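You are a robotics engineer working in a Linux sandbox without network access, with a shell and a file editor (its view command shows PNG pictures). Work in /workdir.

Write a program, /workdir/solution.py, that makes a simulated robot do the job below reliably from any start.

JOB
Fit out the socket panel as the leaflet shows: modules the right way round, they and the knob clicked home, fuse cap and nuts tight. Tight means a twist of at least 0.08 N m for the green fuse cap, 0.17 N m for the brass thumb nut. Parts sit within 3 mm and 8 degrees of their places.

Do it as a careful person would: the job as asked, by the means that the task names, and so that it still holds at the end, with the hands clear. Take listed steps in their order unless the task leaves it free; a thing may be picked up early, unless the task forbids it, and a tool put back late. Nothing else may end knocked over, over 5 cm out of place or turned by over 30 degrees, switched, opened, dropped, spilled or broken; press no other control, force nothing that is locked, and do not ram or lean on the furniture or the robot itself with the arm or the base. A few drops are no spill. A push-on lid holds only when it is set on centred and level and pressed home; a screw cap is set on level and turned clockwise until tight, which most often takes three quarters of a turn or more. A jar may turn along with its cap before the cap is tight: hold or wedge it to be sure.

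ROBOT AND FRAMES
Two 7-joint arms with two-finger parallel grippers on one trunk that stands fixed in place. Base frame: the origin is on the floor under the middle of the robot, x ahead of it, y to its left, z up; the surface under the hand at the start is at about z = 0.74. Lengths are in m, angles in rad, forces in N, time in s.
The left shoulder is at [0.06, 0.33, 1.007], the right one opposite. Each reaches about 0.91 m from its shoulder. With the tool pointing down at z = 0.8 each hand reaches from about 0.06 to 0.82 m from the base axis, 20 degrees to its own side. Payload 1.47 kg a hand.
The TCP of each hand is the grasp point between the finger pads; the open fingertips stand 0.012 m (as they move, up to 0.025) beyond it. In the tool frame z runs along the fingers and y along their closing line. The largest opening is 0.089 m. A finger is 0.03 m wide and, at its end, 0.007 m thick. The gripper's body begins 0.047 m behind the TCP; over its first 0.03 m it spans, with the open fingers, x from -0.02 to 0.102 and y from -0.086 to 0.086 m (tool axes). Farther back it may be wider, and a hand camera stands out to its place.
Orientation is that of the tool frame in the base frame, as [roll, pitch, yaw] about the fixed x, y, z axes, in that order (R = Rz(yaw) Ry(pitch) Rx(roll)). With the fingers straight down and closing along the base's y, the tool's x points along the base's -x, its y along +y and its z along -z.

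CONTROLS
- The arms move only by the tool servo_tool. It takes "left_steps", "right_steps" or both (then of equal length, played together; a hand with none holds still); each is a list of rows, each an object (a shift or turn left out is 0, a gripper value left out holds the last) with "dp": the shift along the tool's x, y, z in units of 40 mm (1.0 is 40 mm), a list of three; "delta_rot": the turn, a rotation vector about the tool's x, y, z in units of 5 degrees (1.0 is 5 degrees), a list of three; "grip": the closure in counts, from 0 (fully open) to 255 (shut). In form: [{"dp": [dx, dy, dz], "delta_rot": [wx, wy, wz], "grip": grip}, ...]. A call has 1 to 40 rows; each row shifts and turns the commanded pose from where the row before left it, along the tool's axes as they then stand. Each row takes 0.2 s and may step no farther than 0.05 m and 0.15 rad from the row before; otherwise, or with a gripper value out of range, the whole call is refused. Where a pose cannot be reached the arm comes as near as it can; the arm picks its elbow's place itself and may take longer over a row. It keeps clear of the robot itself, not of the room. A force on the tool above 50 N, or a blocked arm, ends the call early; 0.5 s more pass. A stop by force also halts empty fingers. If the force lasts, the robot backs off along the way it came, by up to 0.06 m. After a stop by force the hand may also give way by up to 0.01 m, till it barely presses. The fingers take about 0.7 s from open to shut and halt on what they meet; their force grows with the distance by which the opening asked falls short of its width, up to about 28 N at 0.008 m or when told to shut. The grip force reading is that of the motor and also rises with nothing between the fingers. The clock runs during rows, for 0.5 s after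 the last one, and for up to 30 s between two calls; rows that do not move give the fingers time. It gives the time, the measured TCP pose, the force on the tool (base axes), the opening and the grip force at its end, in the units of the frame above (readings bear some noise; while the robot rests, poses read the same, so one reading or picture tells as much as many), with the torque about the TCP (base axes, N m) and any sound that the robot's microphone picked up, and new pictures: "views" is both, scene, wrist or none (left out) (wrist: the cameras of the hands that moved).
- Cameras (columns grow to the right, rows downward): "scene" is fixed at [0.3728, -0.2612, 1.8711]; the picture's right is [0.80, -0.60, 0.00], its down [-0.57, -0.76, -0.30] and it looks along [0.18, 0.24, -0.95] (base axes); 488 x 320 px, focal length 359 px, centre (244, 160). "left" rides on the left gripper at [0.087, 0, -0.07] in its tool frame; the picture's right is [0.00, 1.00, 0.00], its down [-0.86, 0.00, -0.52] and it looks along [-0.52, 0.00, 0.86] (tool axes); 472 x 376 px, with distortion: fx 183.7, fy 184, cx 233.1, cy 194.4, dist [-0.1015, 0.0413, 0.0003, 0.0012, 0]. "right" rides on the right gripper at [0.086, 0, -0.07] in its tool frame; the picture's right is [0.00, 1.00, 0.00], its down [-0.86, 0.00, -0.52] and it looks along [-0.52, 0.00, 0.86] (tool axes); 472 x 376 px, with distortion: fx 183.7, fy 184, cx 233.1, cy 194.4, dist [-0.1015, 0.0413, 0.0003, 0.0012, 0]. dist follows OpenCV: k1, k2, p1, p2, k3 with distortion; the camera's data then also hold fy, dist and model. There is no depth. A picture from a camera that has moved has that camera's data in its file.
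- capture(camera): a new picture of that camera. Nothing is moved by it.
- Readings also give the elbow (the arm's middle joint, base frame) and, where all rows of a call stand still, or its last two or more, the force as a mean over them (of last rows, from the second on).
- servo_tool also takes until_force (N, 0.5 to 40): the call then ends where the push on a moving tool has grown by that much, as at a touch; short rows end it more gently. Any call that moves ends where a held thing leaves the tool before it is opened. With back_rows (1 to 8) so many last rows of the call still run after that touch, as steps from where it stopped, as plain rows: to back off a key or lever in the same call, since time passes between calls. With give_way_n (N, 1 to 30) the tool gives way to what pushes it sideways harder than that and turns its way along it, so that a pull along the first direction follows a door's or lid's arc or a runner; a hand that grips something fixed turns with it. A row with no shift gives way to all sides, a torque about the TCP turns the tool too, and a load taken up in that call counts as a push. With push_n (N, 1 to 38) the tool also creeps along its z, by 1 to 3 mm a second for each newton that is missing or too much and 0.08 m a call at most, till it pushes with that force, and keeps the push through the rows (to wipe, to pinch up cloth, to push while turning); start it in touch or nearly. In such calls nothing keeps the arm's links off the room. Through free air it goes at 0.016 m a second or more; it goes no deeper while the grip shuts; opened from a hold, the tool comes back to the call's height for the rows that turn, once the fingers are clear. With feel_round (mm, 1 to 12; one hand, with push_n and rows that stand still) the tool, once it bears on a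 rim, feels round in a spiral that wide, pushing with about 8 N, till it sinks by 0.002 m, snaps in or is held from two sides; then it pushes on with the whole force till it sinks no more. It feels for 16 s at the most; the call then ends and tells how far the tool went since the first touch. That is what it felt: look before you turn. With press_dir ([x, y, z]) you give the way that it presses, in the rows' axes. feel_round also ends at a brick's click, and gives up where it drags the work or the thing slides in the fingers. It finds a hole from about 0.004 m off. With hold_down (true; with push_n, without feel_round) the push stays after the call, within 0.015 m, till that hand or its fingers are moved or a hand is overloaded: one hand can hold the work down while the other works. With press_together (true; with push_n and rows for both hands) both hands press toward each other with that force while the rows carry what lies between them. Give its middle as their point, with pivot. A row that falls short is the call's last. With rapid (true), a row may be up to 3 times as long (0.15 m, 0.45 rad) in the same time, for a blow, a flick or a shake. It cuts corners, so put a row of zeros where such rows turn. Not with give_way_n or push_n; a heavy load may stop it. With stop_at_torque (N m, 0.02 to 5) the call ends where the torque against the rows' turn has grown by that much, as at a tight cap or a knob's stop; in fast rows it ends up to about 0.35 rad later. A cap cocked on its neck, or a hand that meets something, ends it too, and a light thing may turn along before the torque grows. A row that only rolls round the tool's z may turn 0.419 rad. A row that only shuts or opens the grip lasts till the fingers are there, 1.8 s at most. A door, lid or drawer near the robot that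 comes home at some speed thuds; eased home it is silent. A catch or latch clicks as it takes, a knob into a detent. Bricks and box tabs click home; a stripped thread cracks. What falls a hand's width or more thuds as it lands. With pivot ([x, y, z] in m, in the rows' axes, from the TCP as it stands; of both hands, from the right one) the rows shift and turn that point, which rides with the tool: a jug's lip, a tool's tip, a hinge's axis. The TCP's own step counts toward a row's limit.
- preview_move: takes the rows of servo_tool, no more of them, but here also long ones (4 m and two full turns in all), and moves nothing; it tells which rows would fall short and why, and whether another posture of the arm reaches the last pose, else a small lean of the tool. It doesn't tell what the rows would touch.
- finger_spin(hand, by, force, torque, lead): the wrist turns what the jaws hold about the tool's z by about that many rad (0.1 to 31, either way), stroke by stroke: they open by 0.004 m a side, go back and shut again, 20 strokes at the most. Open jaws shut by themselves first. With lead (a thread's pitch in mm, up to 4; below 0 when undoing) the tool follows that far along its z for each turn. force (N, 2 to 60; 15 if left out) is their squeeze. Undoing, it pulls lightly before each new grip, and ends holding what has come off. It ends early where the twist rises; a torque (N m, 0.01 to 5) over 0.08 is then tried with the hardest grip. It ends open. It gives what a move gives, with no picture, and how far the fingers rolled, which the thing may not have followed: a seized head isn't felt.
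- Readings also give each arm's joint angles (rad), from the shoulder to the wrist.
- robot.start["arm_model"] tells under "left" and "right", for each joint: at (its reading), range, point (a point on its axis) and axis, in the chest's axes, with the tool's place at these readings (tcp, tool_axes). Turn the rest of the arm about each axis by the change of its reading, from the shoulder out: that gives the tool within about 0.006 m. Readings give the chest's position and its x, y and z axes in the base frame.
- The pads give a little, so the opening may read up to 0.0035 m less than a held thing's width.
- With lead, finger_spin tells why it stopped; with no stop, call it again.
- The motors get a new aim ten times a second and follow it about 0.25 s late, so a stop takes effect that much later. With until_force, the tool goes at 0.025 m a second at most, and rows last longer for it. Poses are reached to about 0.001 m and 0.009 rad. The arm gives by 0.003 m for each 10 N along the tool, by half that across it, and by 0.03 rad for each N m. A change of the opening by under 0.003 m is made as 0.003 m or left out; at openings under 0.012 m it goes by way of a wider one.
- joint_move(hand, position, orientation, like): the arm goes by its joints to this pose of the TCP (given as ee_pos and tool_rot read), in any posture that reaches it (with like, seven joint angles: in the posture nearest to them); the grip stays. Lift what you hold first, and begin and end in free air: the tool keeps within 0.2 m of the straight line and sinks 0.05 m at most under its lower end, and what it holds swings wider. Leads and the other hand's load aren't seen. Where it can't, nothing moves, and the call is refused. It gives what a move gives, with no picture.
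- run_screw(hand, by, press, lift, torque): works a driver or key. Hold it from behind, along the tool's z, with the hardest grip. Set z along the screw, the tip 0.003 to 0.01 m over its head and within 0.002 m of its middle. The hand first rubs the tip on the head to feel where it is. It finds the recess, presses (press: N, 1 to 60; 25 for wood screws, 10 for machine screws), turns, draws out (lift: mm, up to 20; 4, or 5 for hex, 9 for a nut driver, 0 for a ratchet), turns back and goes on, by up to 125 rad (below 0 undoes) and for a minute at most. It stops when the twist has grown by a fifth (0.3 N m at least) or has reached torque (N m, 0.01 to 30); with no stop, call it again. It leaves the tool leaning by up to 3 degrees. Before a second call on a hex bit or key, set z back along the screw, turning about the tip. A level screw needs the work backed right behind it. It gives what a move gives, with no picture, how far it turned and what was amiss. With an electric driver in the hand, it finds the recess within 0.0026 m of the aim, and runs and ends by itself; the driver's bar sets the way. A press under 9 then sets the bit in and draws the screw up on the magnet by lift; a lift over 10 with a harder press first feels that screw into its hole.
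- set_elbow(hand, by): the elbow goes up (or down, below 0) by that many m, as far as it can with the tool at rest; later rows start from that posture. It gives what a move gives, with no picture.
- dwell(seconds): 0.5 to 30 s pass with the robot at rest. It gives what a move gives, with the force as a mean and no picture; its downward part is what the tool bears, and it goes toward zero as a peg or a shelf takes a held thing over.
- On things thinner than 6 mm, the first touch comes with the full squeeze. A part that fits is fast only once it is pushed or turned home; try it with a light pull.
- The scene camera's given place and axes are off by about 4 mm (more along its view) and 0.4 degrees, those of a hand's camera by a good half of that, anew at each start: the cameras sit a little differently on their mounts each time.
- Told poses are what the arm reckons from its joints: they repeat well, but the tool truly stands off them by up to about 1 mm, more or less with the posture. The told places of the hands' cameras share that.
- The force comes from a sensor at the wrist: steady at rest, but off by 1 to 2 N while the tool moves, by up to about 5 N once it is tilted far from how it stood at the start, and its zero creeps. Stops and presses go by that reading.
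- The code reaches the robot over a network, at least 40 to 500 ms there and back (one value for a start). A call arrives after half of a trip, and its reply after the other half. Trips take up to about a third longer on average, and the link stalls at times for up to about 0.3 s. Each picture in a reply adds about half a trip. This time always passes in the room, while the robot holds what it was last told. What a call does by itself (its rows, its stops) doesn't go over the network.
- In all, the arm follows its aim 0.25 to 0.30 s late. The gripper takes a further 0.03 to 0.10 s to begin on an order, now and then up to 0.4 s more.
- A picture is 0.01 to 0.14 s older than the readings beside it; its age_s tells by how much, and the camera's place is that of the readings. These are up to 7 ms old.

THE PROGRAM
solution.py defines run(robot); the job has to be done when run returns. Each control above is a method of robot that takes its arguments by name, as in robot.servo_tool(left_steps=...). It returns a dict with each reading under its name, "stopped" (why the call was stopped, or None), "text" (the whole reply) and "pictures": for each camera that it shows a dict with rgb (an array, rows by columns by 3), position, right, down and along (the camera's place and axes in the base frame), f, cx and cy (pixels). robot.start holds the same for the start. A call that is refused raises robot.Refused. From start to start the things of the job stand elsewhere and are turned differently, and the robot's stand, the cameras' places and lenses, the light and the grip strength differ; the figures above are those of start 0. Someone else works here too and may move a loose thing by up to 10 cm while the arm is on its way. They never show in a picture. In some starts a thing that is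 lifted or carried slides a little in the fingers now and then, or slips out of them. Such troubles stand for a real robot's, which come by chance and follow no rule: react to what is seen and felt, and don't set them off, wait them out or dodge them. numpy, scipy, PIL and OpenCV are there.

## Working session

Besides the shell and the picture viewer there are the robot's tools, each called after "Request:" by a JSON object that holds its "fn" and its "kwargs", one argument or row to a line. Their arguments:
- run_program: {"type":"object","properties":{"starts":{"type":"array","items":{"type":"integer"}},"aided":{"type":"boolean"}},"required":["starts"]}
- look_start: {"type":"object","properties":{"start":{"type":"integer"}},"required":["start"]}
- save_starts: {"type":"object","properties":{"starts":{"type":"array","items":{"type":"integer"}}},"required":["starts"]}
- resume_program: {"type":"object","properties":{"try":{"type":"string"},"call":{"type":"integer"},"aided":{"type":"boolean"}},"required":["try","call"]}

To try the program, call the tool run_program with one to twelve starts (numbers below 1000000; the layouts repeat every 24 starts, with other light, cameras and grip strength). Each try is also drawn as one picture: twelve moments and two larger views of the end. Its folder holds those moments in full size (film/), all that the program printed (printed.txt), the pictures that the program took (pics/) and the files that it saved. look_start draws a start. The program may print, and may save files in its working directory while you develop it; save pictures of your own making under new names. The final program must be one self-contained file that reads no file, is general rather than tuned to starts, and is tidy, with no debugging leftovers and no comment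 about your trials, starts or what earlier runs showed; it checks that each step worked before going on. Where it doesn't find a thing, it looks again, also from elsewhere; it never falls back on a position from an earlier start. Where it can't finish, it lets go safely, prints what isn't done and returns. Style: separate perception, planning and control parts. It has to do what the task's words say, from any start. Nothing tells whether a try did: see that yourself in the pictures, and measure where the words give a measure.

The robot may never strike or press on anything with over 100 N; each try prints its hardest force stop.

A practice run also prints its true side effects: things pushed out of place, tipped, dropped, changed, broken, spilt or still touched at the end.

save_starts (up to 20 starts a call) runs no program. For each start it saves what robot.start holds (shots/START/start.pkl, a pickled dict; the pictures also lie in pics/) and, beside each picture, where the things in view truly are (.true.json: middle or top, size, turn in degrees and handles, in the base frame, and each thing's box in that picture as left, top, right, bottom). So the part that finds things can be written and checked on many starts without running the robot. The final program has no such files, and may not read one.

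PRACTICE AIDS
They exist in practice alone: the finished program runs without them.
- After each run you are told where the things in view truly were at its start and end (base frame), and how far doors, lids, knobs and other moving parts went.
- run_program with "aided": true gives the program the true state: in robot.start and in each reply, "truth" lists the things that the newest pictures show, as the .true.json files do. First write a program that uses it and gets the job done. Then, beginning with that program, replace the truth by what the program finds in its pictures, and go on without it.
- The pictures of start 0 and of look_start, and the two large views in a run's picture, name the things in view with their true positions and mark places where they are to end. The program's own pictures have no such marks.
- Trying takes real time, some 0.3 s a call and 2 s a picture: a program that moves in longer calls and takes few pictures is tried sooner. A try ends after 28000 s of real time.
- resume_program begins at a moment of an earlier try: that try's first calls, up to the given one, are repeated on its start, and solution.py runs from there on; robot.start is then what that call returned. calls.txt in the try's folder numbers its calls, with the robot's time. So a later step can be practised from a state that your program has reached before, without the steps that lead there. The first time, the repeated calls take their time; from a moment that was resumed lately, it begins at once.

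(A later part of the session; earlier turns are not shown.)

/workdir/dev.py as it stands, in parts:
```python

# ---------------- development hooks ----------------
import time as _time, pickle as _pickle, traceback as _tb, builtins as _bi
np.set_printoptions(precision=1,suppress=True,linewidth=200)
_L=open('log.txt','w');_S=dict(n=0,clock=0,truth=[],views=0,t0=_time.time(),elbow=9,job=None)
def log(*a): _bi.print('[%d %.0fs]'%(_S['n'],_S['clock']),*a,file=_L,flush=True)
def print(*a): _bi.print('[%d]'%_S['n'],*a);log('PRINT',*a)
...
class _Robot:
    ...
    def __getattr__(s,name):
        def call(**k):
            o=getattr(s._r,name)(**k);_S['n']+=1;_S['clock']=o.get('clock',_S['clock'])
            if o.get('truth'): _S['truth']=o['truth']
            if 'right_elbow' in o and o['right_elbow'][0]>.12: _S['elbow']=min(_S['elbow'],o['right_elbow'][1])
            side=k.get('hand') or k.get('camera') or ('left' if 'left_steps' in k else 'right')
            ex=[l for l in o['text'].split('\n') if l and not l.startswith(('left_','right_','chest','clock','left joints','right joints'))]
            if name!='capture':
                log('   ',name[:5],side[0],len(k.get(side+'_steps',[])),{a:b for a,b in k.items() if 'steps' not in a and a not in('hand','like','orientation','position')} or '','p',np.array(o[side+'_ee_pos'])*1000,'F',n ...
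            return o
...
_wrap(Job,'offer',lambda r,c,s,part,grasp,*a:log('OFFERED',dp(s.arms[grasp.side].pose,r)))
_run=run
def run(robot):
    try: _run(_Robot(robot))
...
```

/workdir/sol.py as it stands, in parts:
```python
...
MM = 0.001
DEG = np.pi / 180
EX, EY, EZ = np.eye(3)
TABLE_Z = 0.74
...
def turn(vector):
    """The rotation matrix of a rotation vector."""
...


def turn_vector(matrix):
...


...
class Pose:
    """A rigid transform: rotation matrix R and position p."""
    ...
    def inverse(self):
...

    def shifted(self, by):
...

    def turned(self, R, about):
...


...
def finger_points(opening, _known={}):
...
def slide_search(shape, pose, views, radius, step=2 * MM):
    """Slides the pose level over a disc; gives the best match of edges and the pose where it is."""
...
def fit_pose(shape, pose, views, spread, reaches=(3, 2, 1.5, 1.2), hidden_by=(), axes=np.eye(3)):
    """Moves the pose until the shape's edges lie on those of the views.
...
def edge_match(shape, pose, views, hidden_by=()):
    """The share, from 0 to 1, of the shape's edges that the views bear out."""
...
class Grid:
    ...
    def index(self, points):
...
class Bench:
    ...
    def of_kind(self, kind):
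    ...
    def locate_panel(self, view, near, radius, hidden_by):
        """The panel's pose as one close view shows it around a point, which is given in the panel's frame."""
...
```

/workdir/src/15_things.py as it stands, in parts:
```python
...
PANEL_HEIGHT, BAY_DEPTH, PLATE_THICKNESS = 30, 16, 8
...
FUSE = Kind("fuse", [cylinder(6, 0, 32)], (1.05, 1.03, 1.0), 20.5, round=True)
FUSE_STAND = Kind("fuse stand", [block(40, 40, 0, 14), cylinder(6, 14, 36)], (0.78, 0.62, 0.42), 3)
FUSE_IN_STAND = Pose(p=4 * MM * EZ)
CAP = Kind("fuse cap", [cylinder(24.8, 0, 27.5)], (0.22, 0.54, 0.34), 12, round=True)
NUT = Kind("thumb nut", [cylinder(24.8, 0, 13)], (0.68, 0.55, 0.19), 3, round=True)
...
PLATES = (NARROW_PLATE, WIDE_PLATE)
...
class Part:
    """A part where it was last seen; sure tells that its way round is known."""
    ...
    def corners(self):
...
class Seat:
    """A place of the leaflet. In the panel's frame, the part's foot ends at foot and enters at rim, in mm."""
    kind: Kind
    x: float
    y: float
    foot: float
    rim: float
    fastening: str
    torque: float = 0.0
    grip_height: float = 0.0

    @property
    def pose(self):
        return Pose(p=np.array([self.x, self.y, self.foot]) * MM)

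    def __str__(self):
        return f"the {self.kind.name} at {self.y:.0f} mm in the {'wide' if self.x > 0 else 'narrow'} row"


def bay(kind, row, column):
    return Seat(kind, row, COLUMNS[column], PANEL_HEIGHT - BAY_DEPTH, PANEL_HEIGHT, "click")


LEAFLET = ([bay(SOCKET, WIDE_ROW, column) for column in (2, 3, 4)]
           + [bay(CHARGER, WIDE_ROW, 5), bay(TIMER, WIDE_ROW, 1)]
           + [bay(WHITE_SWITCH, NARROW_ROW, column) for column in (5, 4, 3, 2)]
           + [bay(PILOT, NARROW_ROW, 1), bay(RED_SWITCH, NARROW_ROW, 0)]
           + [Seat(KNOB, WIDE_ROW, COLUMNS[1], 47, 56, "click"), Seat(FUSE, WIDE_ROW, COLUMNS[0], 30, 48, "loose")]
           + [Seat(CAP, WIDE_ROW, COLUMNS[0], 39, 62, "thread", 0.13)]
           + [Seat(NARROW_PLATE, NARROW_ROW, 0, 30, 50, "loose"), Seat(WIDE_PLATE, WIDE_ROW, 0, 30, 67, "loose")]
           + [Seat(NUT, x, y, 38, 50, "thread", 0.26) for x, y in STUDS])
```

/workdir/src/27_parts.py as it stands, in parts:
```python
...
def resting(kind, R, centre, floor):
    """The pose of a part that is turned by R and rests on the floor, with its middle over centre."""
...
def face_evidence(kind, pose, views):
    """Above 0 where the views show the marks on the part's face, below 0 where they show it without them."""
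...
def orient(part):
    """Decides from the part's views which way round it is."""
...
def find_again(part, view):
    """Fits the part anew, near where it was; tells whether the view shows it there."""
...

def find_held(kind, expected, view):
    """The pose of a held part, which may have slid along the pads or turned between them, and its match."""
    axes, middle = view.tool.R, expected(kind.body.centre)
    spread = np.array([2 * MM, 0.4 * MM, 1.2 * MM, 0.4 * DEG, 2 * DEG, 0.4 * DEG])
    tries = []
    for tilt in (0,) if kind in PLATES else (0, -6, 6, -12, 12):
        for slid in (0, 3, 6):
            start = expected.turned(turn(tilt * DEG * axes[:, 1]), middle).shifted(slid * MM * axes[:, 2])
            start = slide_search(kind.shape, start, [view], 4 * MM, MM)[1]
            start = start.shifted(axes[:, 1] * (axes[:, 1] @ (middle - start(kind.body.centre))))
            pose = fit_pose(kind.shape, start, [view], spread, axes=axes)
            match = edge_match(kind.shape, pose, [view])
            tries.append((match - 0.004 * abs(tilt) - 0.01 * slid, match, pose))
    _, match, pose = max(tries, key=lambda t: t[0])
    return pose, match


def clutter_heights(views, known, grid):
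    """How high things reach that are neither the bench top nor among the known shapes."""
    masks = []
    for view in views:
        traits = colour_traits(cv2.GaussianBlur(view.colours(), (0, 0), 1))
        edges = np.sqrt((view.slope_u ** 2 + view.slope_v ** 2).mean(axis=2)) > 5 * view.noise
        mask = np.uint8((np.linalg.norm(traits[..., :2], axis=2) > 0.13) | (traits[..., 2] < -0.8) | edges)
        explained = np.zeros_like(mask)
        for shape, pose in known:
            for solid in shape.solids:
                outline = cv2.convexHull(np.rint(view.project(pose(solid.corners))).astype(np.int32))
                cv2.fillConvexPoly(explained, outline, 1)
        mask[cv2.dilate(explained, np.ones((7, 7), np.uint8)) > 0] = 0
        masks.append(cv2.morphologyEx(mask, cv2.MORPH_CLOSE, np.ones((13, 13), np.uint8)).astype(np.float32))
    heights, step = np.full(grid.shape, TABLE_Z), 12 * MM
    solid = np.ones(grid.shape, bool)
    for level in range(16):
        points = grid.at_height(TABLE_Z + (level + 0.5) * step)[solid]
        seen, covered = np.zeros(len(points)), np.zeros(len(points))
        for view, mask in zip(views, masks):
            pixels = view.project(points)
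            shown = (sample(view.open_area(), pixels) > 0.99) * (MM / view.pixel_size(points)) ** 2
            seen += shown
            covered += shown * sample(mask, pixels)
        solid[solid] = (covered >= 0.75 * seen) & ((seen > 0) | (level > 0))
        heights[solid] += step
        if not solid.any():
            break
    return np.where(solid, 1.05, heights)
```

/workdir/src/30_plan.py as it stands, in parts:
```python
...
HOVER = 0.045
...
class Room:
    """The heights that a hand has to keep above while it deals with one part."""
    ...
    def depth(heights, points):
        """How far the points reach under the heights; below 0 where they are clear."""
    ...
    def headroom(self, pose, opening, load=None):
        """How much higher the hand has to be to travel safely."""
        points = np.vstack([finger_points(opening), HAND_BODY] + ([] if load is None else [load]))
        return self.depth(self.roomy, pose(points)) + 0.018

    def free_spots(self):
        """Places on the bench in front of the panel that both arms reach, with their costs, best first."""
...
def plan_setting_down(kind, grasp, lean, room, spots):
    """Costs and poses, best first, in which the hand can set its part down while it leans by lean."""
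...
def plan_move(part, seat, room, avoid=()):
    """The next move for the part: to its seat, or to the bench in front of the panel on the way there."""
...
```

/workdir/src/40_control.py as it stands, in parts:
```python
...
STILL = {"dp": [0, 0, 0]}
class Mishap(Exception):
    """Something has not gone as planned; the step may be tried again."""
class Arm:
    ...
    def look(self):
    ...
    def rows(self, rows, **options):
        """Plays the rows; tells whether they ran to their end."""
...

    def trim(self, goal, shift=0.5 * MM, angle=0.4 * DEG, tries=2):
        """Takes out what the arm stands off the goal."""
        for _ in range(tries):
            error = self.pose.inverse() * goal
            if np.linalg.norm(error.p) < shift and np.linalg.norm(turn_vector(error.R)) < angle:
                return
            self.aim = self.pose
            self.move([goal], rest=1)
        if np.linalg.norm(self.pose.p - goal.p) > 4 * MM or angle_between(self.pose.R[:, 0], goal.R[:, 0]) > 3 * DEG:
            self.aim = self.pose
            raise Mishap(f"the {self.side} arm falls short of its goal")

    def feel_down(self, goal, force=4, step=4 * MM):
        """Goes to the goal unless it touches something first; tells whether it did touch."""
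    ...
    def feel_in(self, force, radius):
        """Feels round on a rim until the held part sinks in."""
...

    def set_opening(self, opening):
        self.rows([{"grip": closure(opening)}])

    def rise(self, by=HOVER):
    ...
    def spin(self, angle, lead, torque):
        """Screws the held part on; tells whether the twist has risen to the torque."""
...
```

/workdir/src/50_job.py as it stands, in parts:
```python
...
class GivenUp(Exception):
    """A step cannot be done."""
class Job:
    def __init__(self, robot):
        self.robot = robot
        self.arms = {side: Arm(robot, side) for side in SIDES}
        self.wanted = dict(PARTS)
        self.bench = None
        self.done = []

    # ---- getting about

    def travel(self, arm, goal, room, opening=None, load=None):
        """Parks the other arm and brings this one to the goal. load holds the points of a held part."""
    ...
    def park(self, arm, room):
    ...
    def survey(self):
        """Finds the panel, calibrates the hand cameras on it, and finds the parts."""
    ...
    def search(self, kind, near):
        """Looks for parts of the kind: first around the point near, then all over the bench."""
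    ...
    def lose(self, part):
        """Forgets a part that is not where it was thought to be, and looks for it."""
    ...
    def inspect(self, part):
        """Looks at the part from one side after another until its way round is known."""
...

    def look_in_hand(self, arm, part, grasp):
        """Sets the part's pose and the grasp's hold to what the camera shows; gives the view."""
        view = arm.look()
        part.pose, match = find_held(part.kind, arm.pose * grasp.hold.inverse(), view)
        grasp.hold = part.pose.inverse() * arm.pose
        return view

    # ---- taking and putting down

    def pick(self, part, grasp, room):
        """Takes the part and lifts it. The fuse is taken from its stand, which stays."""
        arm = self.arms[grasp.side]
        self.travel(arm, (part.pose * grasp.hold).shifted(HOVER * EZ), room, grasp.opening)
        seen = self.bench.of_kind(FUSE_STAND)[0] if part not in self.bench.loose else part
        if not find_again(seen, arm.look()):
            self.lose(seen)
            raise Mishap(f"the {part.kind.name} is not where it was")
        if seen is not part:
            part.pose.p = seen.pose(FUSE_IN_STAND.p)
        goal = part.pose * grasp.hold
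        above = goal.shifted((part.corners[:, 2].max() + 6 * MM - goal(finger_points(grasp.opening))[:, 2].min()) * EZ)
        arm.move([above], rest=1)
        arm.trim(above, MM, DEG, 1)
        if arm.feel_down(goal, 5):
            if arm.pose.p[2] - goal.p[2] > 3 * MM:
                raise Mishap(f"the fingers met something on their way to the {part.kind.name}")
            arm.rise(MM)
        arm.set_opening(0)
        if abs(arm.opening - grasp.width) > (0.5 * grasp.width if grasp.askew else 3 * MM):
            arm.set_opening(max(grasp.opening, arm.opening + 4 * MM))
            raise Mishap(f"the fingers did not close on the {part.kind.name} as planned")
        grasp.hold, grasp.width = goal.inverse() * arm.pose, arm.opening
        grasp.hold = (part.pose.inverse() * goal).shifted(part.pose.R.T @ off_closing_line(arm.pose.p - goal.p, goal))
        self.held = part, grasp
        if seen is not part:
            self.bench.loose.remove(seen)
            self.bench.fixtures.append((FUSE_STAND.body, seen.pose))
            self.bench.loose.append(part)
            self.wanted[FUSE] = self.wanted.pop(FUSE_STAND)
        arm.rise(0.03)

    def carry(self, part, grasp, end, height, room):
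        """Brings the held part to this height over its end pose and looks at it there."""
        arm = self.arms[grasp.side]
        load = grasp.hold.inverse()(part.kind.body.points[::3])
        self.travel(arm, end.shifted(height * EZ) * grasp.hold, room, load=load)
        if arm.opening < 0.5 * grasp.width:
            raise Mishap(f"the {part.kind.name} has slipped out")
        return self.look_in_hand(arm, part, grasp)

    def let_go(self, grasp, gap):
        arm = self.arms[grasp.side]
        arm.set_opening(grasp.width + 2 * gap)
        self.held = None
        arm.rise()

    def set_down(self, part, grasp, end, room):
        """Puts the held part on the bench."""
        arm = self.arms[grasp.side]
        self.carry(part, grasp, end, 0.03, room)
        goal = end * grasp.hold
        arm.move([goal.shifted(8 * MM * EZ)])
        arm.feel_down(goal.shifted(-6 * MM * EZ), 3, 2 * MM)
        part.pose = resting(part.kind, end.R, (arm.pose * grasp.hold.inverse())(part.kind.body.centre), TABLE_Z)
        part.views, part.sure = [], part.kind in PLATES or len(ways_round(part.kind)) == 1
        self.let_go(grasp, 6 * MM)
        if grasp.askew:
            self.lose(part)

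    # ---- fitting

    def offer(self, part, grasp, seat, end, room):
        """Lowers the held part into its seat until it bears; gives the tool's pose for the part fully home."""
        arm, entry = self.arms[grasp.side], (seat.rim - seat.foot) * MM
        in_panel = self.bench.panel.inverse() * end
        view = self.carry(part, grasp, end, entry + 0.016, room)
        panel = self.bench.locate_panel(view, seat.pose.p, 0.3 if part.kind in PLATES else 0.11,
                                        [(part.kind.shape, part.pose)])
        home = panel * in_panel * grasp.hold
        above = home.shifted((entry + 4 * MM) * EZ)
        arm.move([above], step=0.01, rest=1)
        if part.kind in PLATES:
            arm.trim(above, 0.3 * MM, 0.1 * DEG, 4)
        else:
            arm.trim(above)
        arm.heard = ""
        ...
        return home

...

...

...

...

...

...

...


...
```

```bash
cd /workdir
python - <<'E'
import re
def sub(f,a,b,n=1):
    s=open(f).read();assert s.count(a)>=1,(f,a);open(f,'w').write(s.replace(a,b,n))
# --- held fit
s=open('src/27_parts.py').read()
i=s.index('def find_held');j=s.index('def clutter_heights')
s=s[:i]+'''def find_held(kind, expected, view):
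    """The pose of a held part, which may have slid along the pads or turned between them, and its match."""
    axes, middle = view.tool.R, expected(kind.body.centre)

    def fitted(tilt, slid, spread):
        start = expected.turned(turn(tilt * DEG * axes[:, 1]), middle).shifted(slid * MM * axes[:, 2])
        start = slide_search(kind.shape, start, [view], 5 * MM, MM)[1]
        start = start.shifted(axes[:, 1] * (axes[:, 1] @ (middle - start(kind.body.centre))))
        pose = fit_pose(kind.shape, start, [view], np.r_[np.array(spread[:3]) * MM, np.array(spread[3:]) * DEG], axes=axes)
        return pose, edge_match(kind.shape, pose, [view])

    if kind in PLATES:
        return fitted(0, 0, (2, 0.4, 0.5, 0.4, 2, 0.4))
    firm = fitted(0, 0, (2, 0.3, 0.05, 0.02, 0.02, 0.02))
    moved = max((fitted(tilt, slid, (2, 0.3, 1.2, 0.02, 2, 0.02)) for tilt in (0, -7, 7, -14, 14) for slid in (0, 3, 6)),
                key=lambda found: found[1])
    change = firm[0].inverse() * moved[0]
    differs = np.linalg.norm(change(kind.body.centre) - kind.body.centre) > 2.5 * MM
    differs |= np.linalg.norm(turn_vector(change.R)) > 3.5 * DEG
    return moved if differs and moved[1] > firm[1] + 0.05 else firm


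'''+s[j:]
open('src/27_parts.py','w').write(s)
sub('src/30_plan.py','''        return self.depth(self.roomy, pose(points)) + 0.018''','''        points = pose(points)
        return max(self.depth(self.roomy, points), TABLE_Z + 0.026 - points[:, 2].min()) + 0.018''')
sub('src/40_control.py','''    def trim(self, goal, shift=0.5 * MM, angle=0.4 * DEG, tries=2):
        """Takes out what the arm stands off the goal."""
        for _ in range(tries):
            error = self.pose.inverse() * goal
            if np.linalg.norm(error.p) < shift and np.linalg.norm(turn_vector(error.R)) < angle:
                return''','''    def trim(self, goal, shift=1.3 * MM, angle=0.7 * DEG, tries=2):
        """Takes out what the arm stands off the goal."""
        for _ in range(tries):
            off = (self.pose.p - goal.p) * (1, 1, 0.5)
            if np.linalg.norm(off) < shift and np.linalg.norm(turn_vector(self.pose.R.T @ goal.R)) < angle:
                return''')
sub('src/40_control.py','''    def set_opening(''','''    def press(self, force, seconds):
        """Presses down, giving way to all sides."""
        down = self.pose.R.T @ -EZ
        self.rows([STILL] * round(seconds / 0.2), push_n=force, give_way_n=min(force, 2), press_dir=down.round(4).tolist())
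        self.aim = self.pose

    def set_opening(''')
s=open('src/50_job.py').read()
i=s.index('    # ---- taking and putting down')
s=s[:i]+'''    # ---- taking and putting down

    def confirm(self, part, view):
        """Checks in a view from close by that the part still lies where and as it was planned."""
        before = part.pose
        if not find_again(part, view):
            self.lose(part)
            raise Mishap(f"the {part.kind.name} is not where it was")
        if part.kind.marks and part.upright and face_evidence(part.kind, part.pose, [view]) < 0:
            part.views = [view]
            orient(part)
            if np.linalg.norm(turn_vector(before.R.T @ part.pose.R)) > 30 * DEG:
                raise Mishap(f"the {part.kind.name} lies another way round")

    def pick(self, part, grasp, room):
        """Takes the part and lifts it. The fuse is taken from its stand, which stays."""
        arm = self.arms[grasp.side]
        self.travel(arm, (part.pose * grasp.hold).shifted(HOVER * EZ), room, grasp.opening)
        stand = None if part in self.bench.loose else self.bench.of_kind(FUSE_STAND)[0]
        self.confirm(stand or part, arm.look())
        if stand:
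            part.pose.p = stand.pose(FUSE_IN_STAND.p)
        goal = part.pose * grasp.hold
        above = goal.shifted((part.corners[:, 2].max() + 6 * MM - goal(finger_points(grasp.opening))[:, 2].min()) * EZ)
        arm.move([above], rest=1)
        arm.trim(above)
        if arm.feel_down(goal, 5):
            if arm.pose.p[2] - goal.p[2] > 3 * MM:
                raise Mishap(f"the fingers met something on their way to the {part.kind.name}")
            arm.rise(MM)
        arm.set_opening(0)
        if abs(arm.opening - grasp.width) > (0.5 * grasp.width if grasp.askew else 3 * MM):
            arm.set_opening(max(grasp.opening, arm.opening + 4 * MM))
            raise Mishap(f"the fingers did not close on the {part.kind.name} as planned")
        stood_off = goal.R.T @ (arm.pose.p - goal.p) * (1, 0, 1)  # the pads centre the part between them
        grasp.hold, grasp.width = grasp.hold * Pose(p=stood_off), arm.opening
        self.held = part, grasp
        if stand:
            self.bench.loose.remove(stand)
            self.bench.fixtures.append((FUSE_STAND.body, stand.pose))
            self.bench.loose.append(part)
            self.wanted[FUSE] = self.wanted.pop(FUSE_STAND)
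        arm.rise(0.03)

    def carry(self, part, grasp, end, height, room):
        """Brings the held part to this height over its end pose and looks how it is held; gives the view."""
        arm = self.arms[grasp.side]
        load = grasp.hold.inverse()(part.kind.body.points[::3])
        self.travel(arm, end.shifted(height * EZ) * grasp.hold, room, load=load)
        if arm.opening < 0.5 * grasp.width:
            raise Mishap(f"the {part.kind.name} has slipped out")
        view = arm.look()
        part.pose, match = find_held(part.kind, arm.pose * grasp.hold.inverse(), view)
        grasp.hold = part.pose.inverse() * arm.pose
        return view

    def let_go(self, grasp, gap):
        arm = self.arms[grasp.side]
        arm.set_opening(grasp.width + 2 * gap)
        self.held = None
        arm.rise()

    def set_down(self, part, grasp, end, room):
        """Puts the held part on the bench."""
        arm = self.arms[grasp.side]
        self.carry(part, grasp, end, 0.03, room)
        goal = end * grasp.hold
        arm.move([goal.shifted(8 * MM * EZ)])
        arm.feel_down(goal.shifted(-6 * MM * EZ), 3, 2 * MM)
        part.pose = resting(part.kind, end.R, (arm.pose * grasp.hold.inverse())(part.kind.body.centre), TABLE_Z)
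        part.views, part.sure = [], part.sure and not grasp.askew
        self.let_go(grasp, 6 * MM)
        if grasp.askew:
            self.lose(part)

    # ---- fitting

    def offer(self, part, grasp, seat, end, room):
        """Lowers the held part onto its seat until it bears; gives the tool's pose for the part fully home."""
        arm, entry = self.arms[grasp.side], (seat.rim - seat.foot) * MM
        in_panel = self.bench.panel.inverse() * end
        view = self.carry(part, grasp, end, entry + 0.016, room)
        panel = self.bench.locate_panel(view, seat.pose.p, 0.3 if part.kind in PLATES else 0.11,
                                        [(part.kind.shape, part.pose)])
        home = panel * in_panel * grasp.hold
        above = home.shifted((entry + 4 * MM) * EZ)
        arm.move([above], step=0.01, rest=1)
        if part.kind in PLATES:
            arm.trim(above, 0.4 * MM, 0.15 * DEG, 4)
        else:
            arm.trim(above)
        arm.heard = ""
        arm.feel_down(home.shifted(-4 * MM * EZ), 4, 2 * MM)
        return home

    def insert(self, part, grasp, seat, end, room):
        """Brings the held part into the mouth of its seat; gives the height of the tool for the part fully home."""
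        arm = self.arms[grasp.side]
        for _ in range(3):
            home = self.offer(part, grasp, seat, end, room).p[2]
            if arm.pose.p[2] - home > seat.entered * MM or seat.kind is NUT:
                arm.feel_in(10, 4)
            if arm.pose.p[2] - home < seat.entered * MM:
                return home
            arm.rise(0.02)
        raise Mishap(f"{seat} did not go in")

    def click_home(self, seat, grasp, home):
        arm = self.arms[grasp.side]
        for _ in range(2):
            if "snap" not in arm.heard:
                arm.press(38, 2.6)
        arm.press(1, 1.6)
        self.let_go(grasp, 3.5 * MM)
        if "snap" not in arm.heard:
            raise GivenUp(f"{seat} did not click home")

    def screw_home(self, seat, grasp, home):
        arm, self.held = self.arms[grasp.side], None
        tight = any(arm.spin(25, 2 if seat.kind is CAP else 1, seat.torque) for _ in range(5))
        down = arm.pose.p[2] - home < 2.5 * MM
        arm.rise()
        if not (tight and down):
            raise GivenUp(f"{seat} did not screw down")

    def fit(self, part, grasp, seat, end, room):
        """Brings the held part home in its seat and lets go of it."""
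        home = self.insert(part, grasp, seat, end, room)
        if seat.fastening == "click":
            self.click_home(seat, grasp, home)
        elif seat.fastening == "thread":
            self.screw_home(seat, grasp, home)
        else:
            self.let_go(grasp, 3.5 * MM)

    def next_part(self, seat):
        """The loose part for the seat; the fuse is given as it stands in its stand."""
        kind = FUSE_STAND if seat.kind is FUSE and FUSE_STAND in self.wanted else seat.kind
        if not self.bench.of_kind(kind):
            self.search(kind, None)
        if not self.bench.of_kind(kind):
            raise Mishap(f"the {seat.kind.name} was not found")
        target = self.bench.panel(seat.pose.p)
        part = min(self.bench.of_kind(kind), key=lambda p: (bool(p.views), np.linalg.norm(p.centre - target)))
        return Part(FUSE, part.pose * FUSE_IN_STAND, sure=True) if kind is FUSE_STAND else part

    def recover(self):
        """Lifts the hands clear; puts down a part that is still held, and looks for one that has fallen."""
        for arm in self.arms.values():
            if not arm.parked:
                arm.aim = arm.pose
                arm.rise(0.03)
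        if self.held:
            part, grasp = self.held
            arm, room = self.arms[grasp.side], Room(self.bench, part)
            part.pose = arm.pose * grasp.hold.inverse()
            if arm.opening < 0.5 * grasp.width:
                self.held = None
                self.lose(part)
                return
            lean = np.arcsin(np.clip(arm.pose.R[2, 0], -1, 1))
            places = plan_setting_down(part.kind, grasp, lean, room, room.free_spots()[:12])
            if places:
                grasp.askew = True
                self.set_down(part, grasp, places[0][1], room)

    def advance(self, seat, avoid):
        """Makes the next move with a part for the seat; tells whether the part is now fitted."""
        part = self.next_part(seat)
        self.inspect(part)
        room = Room(self.bench, part if part in self.bench.loose else self.bench.of_kind(FUSE_STAND)[0])
        move = plan_move(part, seat, room, avoid)
        if move is None:
            raise GivenUp(f"the {part.kind.name} is out of reach")
        avoid.append(part.pose * move.grasp.hold)
        self.pick(part, move.grasp, room)
        avoid.pop()
        if not move.seats:
            self.set_down(part, move.grasp, move.end, room)
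            return False
        self.fit(part, move.grasp, seat, move.end, room)
        self.bench.loose.remove(part)
        return True

    def fill(self, seat):
        """Does one step of the leaflet."""
        troubled, avoid = False, []
        for _ in range(12):
            try:
                if troubled:
                    self.recover()
                troubled = False
                if self.advance(seat, avoid):
                    self.bench.fitted.append((seat.kind, seat.pose))
                    self.wanted[seat.kind] -= 1
                    self.done.append(seat)
                    return
            except Mishap as mishap:
                print(f"Trying again: {mishap}.")
                troubled = True
        raise GivenUp(f"{seat} could not be fitted")

    def finish(self):
        if self.bench:
            for arm in self.arms.values():
                self.park(arm, Room(self.bench))


def run(robot):
    job = Job(robot)
    try:
        job.survey()
        for seat in LEAFLET:
            job.fill(seat)
    except (GivenUp, Mishap) as reason:
        print(f"Stopping: {reason}.")
    job.finish()
    left = [seat.kind.name for seat in LEAFLET if seat not in job.done]
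    print("Not fitted: " + ", ".join(left) + "." if left else "The panel is fitted out.")
'''
i=s.index('    def look_in_hand');j=s.index('    # ---- taking and putting down')
s=s[:i]+s[j:]
s=s.replace('''        self.done = []
''','''        self.done = []
        self.held = None  # the part in a hand, with its grasp
''')
open('src/50_job.py','w').write(s)
s=open('src/15_things.py').read()
s=s.replace('''    """A place of the leaflet. In the panel's frame, the part's foot ends at foot and enters at rim, in mm."""''','''    """A place of the leaflet, in mm in the panel's frame.

    The part's foot passes rim on its way in and ends at foot; within entered of that it has found its way.
    """''')
s=s.replace('''    rim: float
''','''    rim: float
    entered: float
''')
s=s.replace('PANEL_HEIGHT - BAY_DEPTH, PANEL_HEIGHT, "click")','PANEL_HEIGHT - BAY_DEPTH, PANEL_HEIGHT, 12, "click")')
s=s.replace('47, 56, "click")','47, 56, 6, "click")').replace('30, 48, "loose")','30, 48, 3, "loose")').replace('39, 62, "thread"','39, 62, 7.5, "thread"').replace('30, 50, "loose")','30, 50, 2.5, "loose")').replace('30, 67, "loose")','30, 67, 2.5, "loose")').replace('38, 50, "thread"','38, 50, 14, "thread"')
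open('src/15_things.py','w').write(s)
s=open('dev.py').read()
s=s.replace("_run=run\n","""_fill=Job.fill
def _fill2(s,seat):
    try: _fill(s,seat)
    except GivenUp as e:
        if not DEV.get('go_on'): raise
        print('SKIP',e)
        try: s.recover()
        except Exception as e: print('recover failed',e)
Job.fill=_fill2
_run=run
""").replace("# ---------------- development hooks ----------------\n","# ---------------- development hooks ----------------\nDEV=dict(go_on=True)\n")
s=s.replace("'right joints'))]","'right joints'))];ex=[l.split('; the commanded')[0].replace('the force on the tool changed by as much as was asked','TOUCH').replace('it sank and bears again, or is held from two sides','SANK').replace('tool went since the first touch','went') for l in ex]")
open('dev.py','w').write(s)
E
cat > lg.sh <<'E'
#!/bin/bash
# lg.sh run [pattern-from] : condensed log
sed 's/ q \[[^]]*\]//; s/stopped in row \([0-9]*\) ([a-z]* hand)/row\1/; s/, .press_dir.: \[[^]]*\]//; s/  */ /g; s/\[ /[/g; s/TRUE-err/T/' runs/$1/log.txt
E
chmod +x lg.sh; ./build.sh dev; python -c "import sol"
```

```text
(no output)
```

Request:
{"fn": "run_program", "kwargs": {
  "starts": [0],
  "aided": true
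}}

```text
start 0: the program ran to its end; ended at 1266 s after 670 calls; force stops 0; side effects: pressed on wallx- with the arm or base; picture: runs/012_start0/film.png
truly, at the start (base frame, m): narrow cover plate middle [0.682, -0.01, 0.756], turned -90.0 degrees; wide cover plate middle [0.762, -0.01, 0.756], turned -90.0 degrees; white socket module middle [0.443, -0.286, 0.756], turned -91.0 degrees; white socket module middle [0.586, -0.395, 0.756], turned -94.0 degrees; white socket module middle [0.613, -0.328, 0.756], turned -126.0 degrees; grey charger module middle [0.624, -0.466, 0.756], turned -134.0 degrees; blue timer module middle [0.685, -0.307, 0.761], turned -82.0 degrees; white switch module middle [0.454, 0.239, 0.757], turned -102.0 degrees; white switch module middle [0.532, 0.363, 0.751], turned 172.0 degrees; white switch module middle [0.584, 0.215, 0.751], turned 62.0 degrees; white switch module middle [0.61, 0.349, 0.751], turned 48.0 degrees; red switch module middle [0.637, 0.28, 0.757], turned -94.0 degrees; amber pilot light middle [0.388, 0.081, 0.749], turned 170.0 degrees; black timer knob middle [0.685, -0.397, 0.748], turned 81.0 degrees; green fuse cap middle [0.765, 0.337, 0.754], turned 122.0 degrees; brass thumb nut middle [0.779, -0.283, 0.746], turned 20.0 degrees
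truly, at the end (base frame, m): white cartridge fuse middle [0.719, 0.272, 0.76], turned 122.0 degrees; narrow cover plate middle [0.528, -0.03, 0.774], turned -90.0 degrees; wide cover plate middle [0.67, -0.03, 0.756], turned -90.0 degrees; white socket module middle [0.596, -0.001, 0.77], turned -90.0 degrees; white socket module middle [0.596, -0.115, 0.77], turned -90.0 degrees; white socket module middle [0.596, -0.058, 0.77], turned -90.0 degrees; grey charger module middle [0.596, -0.172, 0.772], turned -90.0 degrees; blue timer module middle [0.596, 0.056, 0.775], turned -90.0 degrees; white switch module middle [0.529, -0.115, 0.772], turned -90.0 degrees; white switch module middle [0.532, 0.363, 0.751], turned 172.0 degrees; white switch module middle [0.529, -0.172, 0.772], turned -90.0 degrees; white switch module middle [0.61, 0.349, 0.751], turned 48.0 degrees; red switch module middle [0.529, 0.113, 0.771], turned -90.0 degrees; amber pilot light middle [0.529, 0.056, 0.771], turned 122.0 degrees; black timer knob middle [0.591, 0.03, 0.791], turned 70.0 degrees; green fuse cap middle [0.564, 0.17, 0.784], turned 131.0 degrees
arm on something outside); the commanded pose is now the measured one.
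[461] Trying again: the right arm was stopped: stopped in row 5 (right hand): the arm was blocked (forearm on something outside); the commanded pose is now the measured one.
[463] Trying again: the right arm was stopped: stopped in row 4 (right hand): the arm was blocked (forearm on something outside); the commanded pose is now the measured one.
[465] Trying again: the right arm was stopped: stopped in row 4 (right hand): the arm was blocked (forearm on something outside); the commanded pose is now the measured one.
[467] Trying again: the right arm was stopped: stopped in row 4 (right hand): the arm was blocked (forearm on something outside); the commanded pose is now the measured one.
[469] Trying again: the right arm was stopped: stopped in row 4 (right hand): the arm was blocked (forearm on something outside); the commanded pose is now the measured one.
[471] Trying again: the right arm was stopped: stopped in row 4 (right hand): the arm was blocked; the commanded pose is now the measured one.
[490] SKIP the fuse cap at 142 mm in the wide row did not screw down
[575] Trying again: the wide plate at 0 mm in the wide row did not go in.
[620] Trying again: the wide plate at 0 mm in the wide row did not go in.
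[665] Trying again: the wide plate at 0 mm in the wide row did not go in.
[667] Trying again: the right arm was stopped: stopped in row 4 (right hand): the held thing left the tool; the commanded pose is now the measured one.
[670] ~~~~~~~~~~^^
  File "solution.py", line 1654, in recover
    self.lose(part)
    ~~~~~~~~~^^^^^^
  File "solution.py", line 1477, in lose
    self.search(part.kind, part.centre)
    ~~~~~~~~~~~^^^^^^^^^^^^^^^^^^^^^^^^
  File "solution.py", line 1743, in g
    r=f(*a,**k)
  File "solution.py", line 1468, in search
    self.bench.find_parts(wanted, views)
    ~~~~~~~~~~~~~~~~~~~~~^^^^^^^^^^^^^^^
  File "solution.py", line 921, in find_parts
    found.append(find_plate(kind, views, (TABLE_Z + RACK.high[2], TABLE_Z)))
                 ~~~~~~~~~~^^^^^^^^^^^^^^^^^^^^^^^^^^^^^^^^^^^^^^^^^^^^^^^^
  File "solution.py", line 795, in find_plate
    matches = [edge_match(kind.shape, pose, near) for pose in poses]
               ~~~~~~~~~~^^^^^^^^^^^^^^^^^^^^^^^^
  File "solution.py", line 544, in edge_match
    strengths = np.concatenate(strengths)
ValueError: need at least one array to concatenate

done 10 calls 670 views 137 clock 1265.4 real 1251 elbow y -0.593
```

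```bash
cd /workdir; ./lg.sh 012_start0 | grep "=====\|PLAN\|PRINT\|HELD\|OFFERED\|SEARCHED\|AGAIN\|ORIENT" | cut -c1-170 | sed 's/the commanded.*//' | sed -n '16,125p'
```

```text
[75 138s] ===== the charger at -142 mm in the wide row real 122
[75 138s] PLAN right (622.2 -465.6 783.1 tw47 ln0) w42/56 -> (595.9 -171.8 797.1 tw90 ln-0) SEATS 0.05
[77 141s] AGAIN True 0.32 d[1.5 -0. -0. ] r[0.0, -0.0, -0.07] T [-0.3 0.3 -0. ] yaw -134.0 tilt 0 foot 0.74
[83 149s] HELD 0.53 tool d [0.4 0.2 0. ] r [0. 0. 0.] T [-0.1 0.8 0.5] yaw -90.0 tilt 0 foot 0.784
[86 154s] OFFERED d[0.5 0.9 11.2] r[-0.11, 0.02, 0.02]
[90 162s] ===== the timer at 86 mm in the wide row real 144
[90 162s] PLAN right (684.2 -306.0 783.1 tw98 ln-0) w42/56 -> (595.5 56.2 797.1 tw90 ln0) SEATS 0.09
[92 164s] AGAIN True 0.61 d[0.6 0. -0. ] r[-0.0, -0.0, 0.28] T [-0.2 1. -0. ] yaw -82.0 tilt 0 foot 0.74
[98 173s] HELD 0.47 tool d [-0.9 -0.1 0. ] r [-0. -0. 0.] T [-0.5 -0.4 -0. ] yaw -90.0 tilt 0 foot 0.785
[101 177s] OFFERED d[0.4 0.1 10.5] r[0.12, -0.38, 0.13]
[105 185s] ===== the white switch at -142 mm in the narrow row real 167
[108 193s] AGAIN False 0.52 d[0. 0. 0.] r[0.0, 0.0, 0.0] T [0.2 0.4 -0. ] yaw 62.0 tilt 89 foot 0.74
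[110 197s] SEARCHED white switch [('0.55', array([608.9, 348.2, 751. ])), ('0.45', array([532.5, 363.4, 751. ])), ('0.41', array([454. , 239.6, 755.5])), ('0.52', array([
[110 197s] PRINT Trying again: the white switch is not where it was.
[113 202s] AGAIN False 0.52 d[0. 0. 0.] r[0.0, 0.0, 0.0] T [-0.3 2.4 0. ] yaw 62.0 tilt 89 foot 0.74
[115 206s] SEARCHED white switch [('0.55', array([608.9, 348.2, 751. ])), ('0.45', array([532.5, 363.4, 751. ])), ('0.41', array([454. , 239.6, 755.5])), ('0.54', array([
[115 206s] PRINT Trying again: the white switch is not where it was.
[118 211s] AGAIN True 0.26 d[-0.1 -2.2 -0. ] r[-0.0, 0.0, 0.12] T [-0.6 0.3 -0. ] yaw 62.0 tilt 89 foot 0.74
[118 211s] ORIENT True [-0.5 -0.9 0. ] [-0.9 0.5 0. ]
[118 211s] PLAN left (586.9 221.6 767.1 tw61 ln0) w32/46 -> (405.7 -43.5 767.1 tw-45 ln0) relay 2.27
[120 218s] AGAIN True 0.47 d[-0.2 -0.3 -0. ] r[0.0, -0.0, 1.83] T [-0.2 -0. -0. ] yaw 62.0 tilt 89 foot 0.74
[126 228s] HELD 0.56 tool d [-4.3 0.2 4.7] r [0. -5.3 0. ] T [-3.7 4.2 -4.2] yaw -9.0 tilt 90 foot 0.771
[130 233s] PLAN right (393.2 -32.2 770.0 tw135 ln-18) w32/46 -> (347.1 -18.4 766.4 tw105 ln72) relay 1.24
[133 242s] AGAIN True 0.52 d[3. -4.3 0. ] r[-0.0, -0.0, -0.15] T [-0.4 0.2 0. ] yaw 134.0 tilt 90 foot 0.74
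[140 252s] HELD 0.45 tool d [-0.2 0.2 0. ] r [0. 0. 0.] T [-0.1 0. 0.6] yaw -75.0 tilt 0 foot 0.77
[144 258s] PLAN right (341.1 -0.0 784.3 tw15 ln0) w22/36 -> (528.9 -171.9 798.3 tw0 ln-0) SEATS 0.01
[146 264s] AGAIN True 0.26 d[-1.1 0. 0. ] r[-0.0, -0.0, -0.73] T [-2. 0. 0.5] yaw -75.0 tilt 0 foot 0.74
[152 272s] HELD 0.46 tool d [-1. -0. -0.] r [-0. -0. 0.] T [-1.6 0.3 0.2] yaw -90.0 tilt 0 foot 0.786
[154 275s] OFFERED d[0.7 -0.7 15.8] r[-0.09, -0.29, 0.14]
[159 297s] ===== the white switch at -86 mm in the narrow row real 270
[159 297s] PLAN left (454.0 239.6 784.3 tw-12 ln-0) w22/36 -> (528.8 -114.9 798.3 tw0 ln-0) SEATS 0.04
[162 302s] AGAIN False 0.41 d[0. 0. 0.] r[0.0, 0.0, 0.0] 
[165 309s] SEARCHED white switch [('0.55', array([608.9, 348.2, 751. ])), ('0.45', array([532.5, 363.4, 751. ])), ('0.47', array([429.1, 309.7, 755.5]))]
[165 309s] PRINT Trying again: the white switch is not where it was.
[166 311s] PLAN left (429.1 309.7 784.3 tw-15 ln0) w22/36 -> (528.8 -114.9 798.3 tw0 ln0) SEATS 0.07
[169 317s] AGAIN False 0.47 d[0. 0. 0.] r[0.0, 0.0, 0.0] T [-0.9 0.7 0.5] yaw -105.0 tilt 0 foot 0.74
[171 322s] SEARCHED white switch [('0.55', array([608.9, 348.2, 751. ])), ('0.45', array([532.5, 363.4, 751. ])), ('0.35', array([431.2, 309.5, 755.5]))]
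[171 322s] PRINT Trying again: the white switch is not where it was.
[172 324s] PLAN left (431.2 309.5 784.1 tw254 ln0) w32/46 -> (528.8 -114.9 798.1 tw-90 ln-0) SEATS 0.10
[174 332s] AGAIN False 0.35 d[0. 0. 0.] r[0.0, 0.0, 0.0] T [1.2 0.5 0.4] yaw -105.0 tilt 0 foot 0.74
[176 339s] SEARCHED white switch [('0.55', array([608.9, 348.2, 751. ])), ('0.45', array([532.5, 363.4, 751. ])), ('0.30', array([430.9, 309.5, 755.5]))]
[176 339s] PRINT Trying again: the white switch is not where it was.
[177 341s] PLAN left (430.9 309.5 784.1 tw74 ln-0) w32/46 -> (528.8 -114.9 798.1 tw90 ln0) SEATS 0.13
[179 344s] AGAIN True 0.30 d[-0.7 -0.7 0. ] r[0.0, -0.0, 0.96] T [0.2 -0.2 0.5] yaw -105.0 tilt 0 foot 0.74
[185 352s] HELD 0.54 tool d [-0.2 0.1 -0. ] r [-0. 0. 0.] T [0.9 -1. -0.1] yaw -90.0 tilt 0 foot 0.785
[187 355s] OFFERED d[-0.2 -0.4 14.8] r[-0.11, -0.03, 0.07]
[192 365s] ===== the white switch at -28 mm in the narrow row real 325
[194 369s] AGAIN True 0.24 d[0.5 -0.2 -0. ] r[0.0, -0.0, 0.02] T [0.6 0.4 -0. ] yaw 48.0 tilt 90 foot 0.74
[194 369s] ORIENT True [0.7 0.8 0. ] [0.8 -0.7 -0. ]
[194 369s] PLAN left (609.2 348.1 767.2 tw-41 ln0) w31/45 -> (402.2 -40.0 767.2 tw-45 ln0) relay 2.19
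[196 374s] AGAIN False 0.24 d[0. 0. 0.] r[0.0, 0.0, 0.0] T [0.4 0.5 -0. ] yaw 48.0 tilt 90 foot 0.74
[198 380s] SEARCHED white switch [('0.45', array([532.5, 363.4, 751. ])), ('0.50', array([610. , 348.7, 751. ]))]
[198 380s] PRINT Trying again: the white switch is not where it was.
[201 388s] AGAIN False 0.50 d[0. 0. 0.] r[0.0, 0.0, 0.0] T [1.4 -1.6 -0. ] yaw 48.0 tilt 90 foot 0.74
[203 394s] SEARCHED white switch [('0.45', array([532.5, 363.4, 751. ])), ('0.50', array([610.1, 348.6, 751. ]))]
[203 394s] PRINT Trying again: the white switch is not where it was.
[206 399s] AGAIN False 0.50 d[0. 0. 0.] r[0.0, 0.0, 0.0] T [1.4 1.1 0. ] yaw 48.0 tilt 90 foot 0.74
[208 402s] SEARCHED white switch [('0.45', array([532.5, 363.4, 751. ])), ('0.48', array([609.8, 348.4, 751. ]))]
[208 402s] PRINT Trying again: the white switch is not where it was.
[211 407s] AGAIN True 0.35 d[0. -0.2 -0. ] r[0.0, -0.0, 1.01] T [0.8 0.8 0. ] yaw 48.0 tilt 90 foot 0.74
[211 407s] ORIENT True [0.7 0.8 0. ] [0.8 -0.7 -0. ]
[211 407s] PLAN left (604.7 342.7 769.3 tw49 ln10) w32/46 -> (398.4 -33.5 769.3 tw-60 ln10) relay 2.26
[213 409s] AGAIN False 0.35 d[0. 0. 0.] r[0.0, 0.0, 0.0] T [0.9 0.9 0. ] yaw 48.0 tilt 90 foot 0.74
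[215 412s] SEARCHED white switch [('0.45', array([532.5, 363.4, 751. ])), ('0.49', array([609.9, 348.7, 751. ]))]
[215 412s] PRINT Trying again: the white switch is not where it was.
[218 420s] AGAIN False 0.49 d[0. 0. 0.] r[0.0, 0.0, 0.0] T [1.4 -1.6 -0. ] yaw 48.0 tilt 90 foot 0.74
[220 426s] SEARCHED white switch [('0.45', array([532.5, 363.4, 751. ])), ('0.49', array([610.1, 348.8, 751. ]))]
[220 426s] PRINT Trying again: the white switch is not where it was.
[223 431s] AGAIN False 0.49 d[0. 0. 0.] r[0.0, 0.0, 0.0] T [1.4 1.2 -0. ] yaw 48.0 tilt 90 foot 0.74
[225 435s] SEARCHED white switch [('0.45', array([532.5, 363.4, 751. ])), ('0.49', array([610.2, 348.5, 751. ]))]
[225 435s] PRINT Trying again: the white switch is not where it was.
[228 440s] AGAIN False 0.49 d[0. 0. 0.] r[0.0, 0.0, 0.0] T [1.5 0.9 0. ] yaw 48.0 tilt 90 foot 0.74
[230 443s] SEARCHED white switch [('0.45', array([532.5, 363.4, 751. ])), ('0.49', array([610. , 348.7, 751. ]))]
[230 443s] PRINT Trying again: the white switch is not where it was.
[233 451s] AGAIN False 0.49 d[0. 0. 0.] r[0.0, 0.0, 0.0] T [1.5 -1.6 0. ] yaw 48.0 tilt 90 foot 0.74
[235 457s] SEARCHED white switch [('0.45', array([532.5, 363.4, 751. ])), ('0.50', array([609.8, 349. , 751. ]))]
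[235 457s] PRINT Trying again: the white switch is not where it was.
[238 464s] AGAIN False 0.50 d[0. 0. 0.] r[0.0, 0.0, 0.0] T [1.3 -1.3 -0. ] yaw 48.0 tilt 90 foot 0.74
[240 470s] SEARCHED white switch [('0.45', array([532.5, 363.4, 751. ])), ('0.49', array([610. , 348.5, 751. ]))]
[240 470s] PRINT Trying again: the white switch is not where it was.
[243 475s] AGAIN False 0.49 d[0. 0. 0.] r[0.0, 0.0, 0.0] T [1.3 1. -0. ] yaw 48.0 tilt 90 foot 0.74
[245 479s] SEARCHED white switch [('0.45', array([532.5, 363.4, 751. ])), ('0.50', array([610.3, 348.8, 751. ]))]
[245 479s] PRINT Trying again: the white switch is not where it was.
[248 484s] AGAIN False 0.50 d[0. 0. 0.] r[0.0, 0.0, 0.0] T [1.6 1.3 0. ] yaw 48.0 tilt 90 foot 0.74
[250 488s] SEARCHED white switch [('0.45', array([532.5, 363.4, 751. ])), ('0.49', array([609.9, 348.9, 751. ]))]
[250 488s] PRINT Trying again: the white switch is not where it was.
[253 495s] AGAIN False 0.49 d[0. 0. 0.] r[0.0, 0.0, 0.0] T [1.4 -1.4 0. ] yaw 48.0 tilt 90 foot 0.74
[255 501s] SEARCHED white switch [('0.45', array([532.5, 363.4, 751. ])), ('0.49', array([610. , 348.6, 751. ]))]
[255 501s] PRINT Trying again: the white switch is not where it was.
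[255 501s] PRINT SKIP the white switch at -28 mm in the narrow row could not be fitted
[256 503s] ===== the white switch at 28 mm in the narrow row real 430
[258 508s] AGAIN False 0.49 d[0. 0. 0.] r[0.0, 0.0, 0.0] T [1.5 -1.7 -0. ] yaw 48.0 tilt 90 foot 0.74
[260 514s] SEARCHED white switch [('0.45', array([532.5, 363.4, 751. ])), ('0.51', array([610. , 348.4, 751. ]))]
[260 514s] PRINT Trying again: the white switch is not where it was.
[263 520s] AGAIN False 0.51 d[0. 0. 0.] r[0.0, 0.0, 0.0] T [1.3 0.9 -0. ] yaw 48.0 tilt 90 foot 0.74
[265 523s] SEARCHED white switch [('0.45', array([532.5, 363.4, 751. ])), ('0.49', array([610. , 348.4, 751. ]))]
[265 523s] PRINT Trying again: the white switch is not where it was.
[268 528s] AGAIN False 0.49 d[0. 0. 0.] r[0.0, 0.0, 0.0] T [1.3 0.9 -0. ] yaw 48.0 tilt 90 foot 0.74
[270 532s] SEARCHED white switch [('0.45', array([532.5, 363.4, 751. ])), ('0.51', array([610.2, 348.9, 751. ]))]
[270 532s] PRINT Trying again: the white switch is not where it was.
[273 539s] AGAIN False 0.51 d[0. 0. 0.] r[0.0, 0.0, 0.0] T [1.7 -1.4 0. ] yaw 48.0 tilt 90 foot 0.74
[275 545s] SEARCHED white switch [('0.45', array([532.5, 363.4, 751. ])), ('0.50', array([610.1, 348.7, 751. ]))]
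[275 545s] PRINT Trying again: the white switch is not where it was.
[278 551s] AGAIN False 0.50 d[0. 0. 0.] r[0.0, 0.0, 0.0] T [1.4 1.1 0. ] yaw 48.0 tilt 90 foot 0.74
[280 554s] SEARCHED white switch [('0.45', array([532.5, 363.4, 751. ])), ('0.49', array([610. , 348.9, 751. ]))]
[280 554s] PRINT Trying again: the white switch is not where it was.
[283 562s] AGAIN False 0.49 d[0. 0. 0.] r[0.0, 0.0, 0.0] T [1.5 -1.3 0. ] yaw 48.0 tilt 90 foot 0.74
[285 568s] SEARCHED white switch [('0.45', array([532.5, 363.4, 751. ])), ('0.50', array([610.2, 348.9, 751. ]))]
[285 568s] PRINT Trying again: the white switch is not where it was.
[288 575s] AGAIN False 0.50 d[0. 0. 0.] r[0.0, 0.0, 0.0] T [1.7 -1.4 0. ] yaw 48.0 tilt 90 foot 0.74
```

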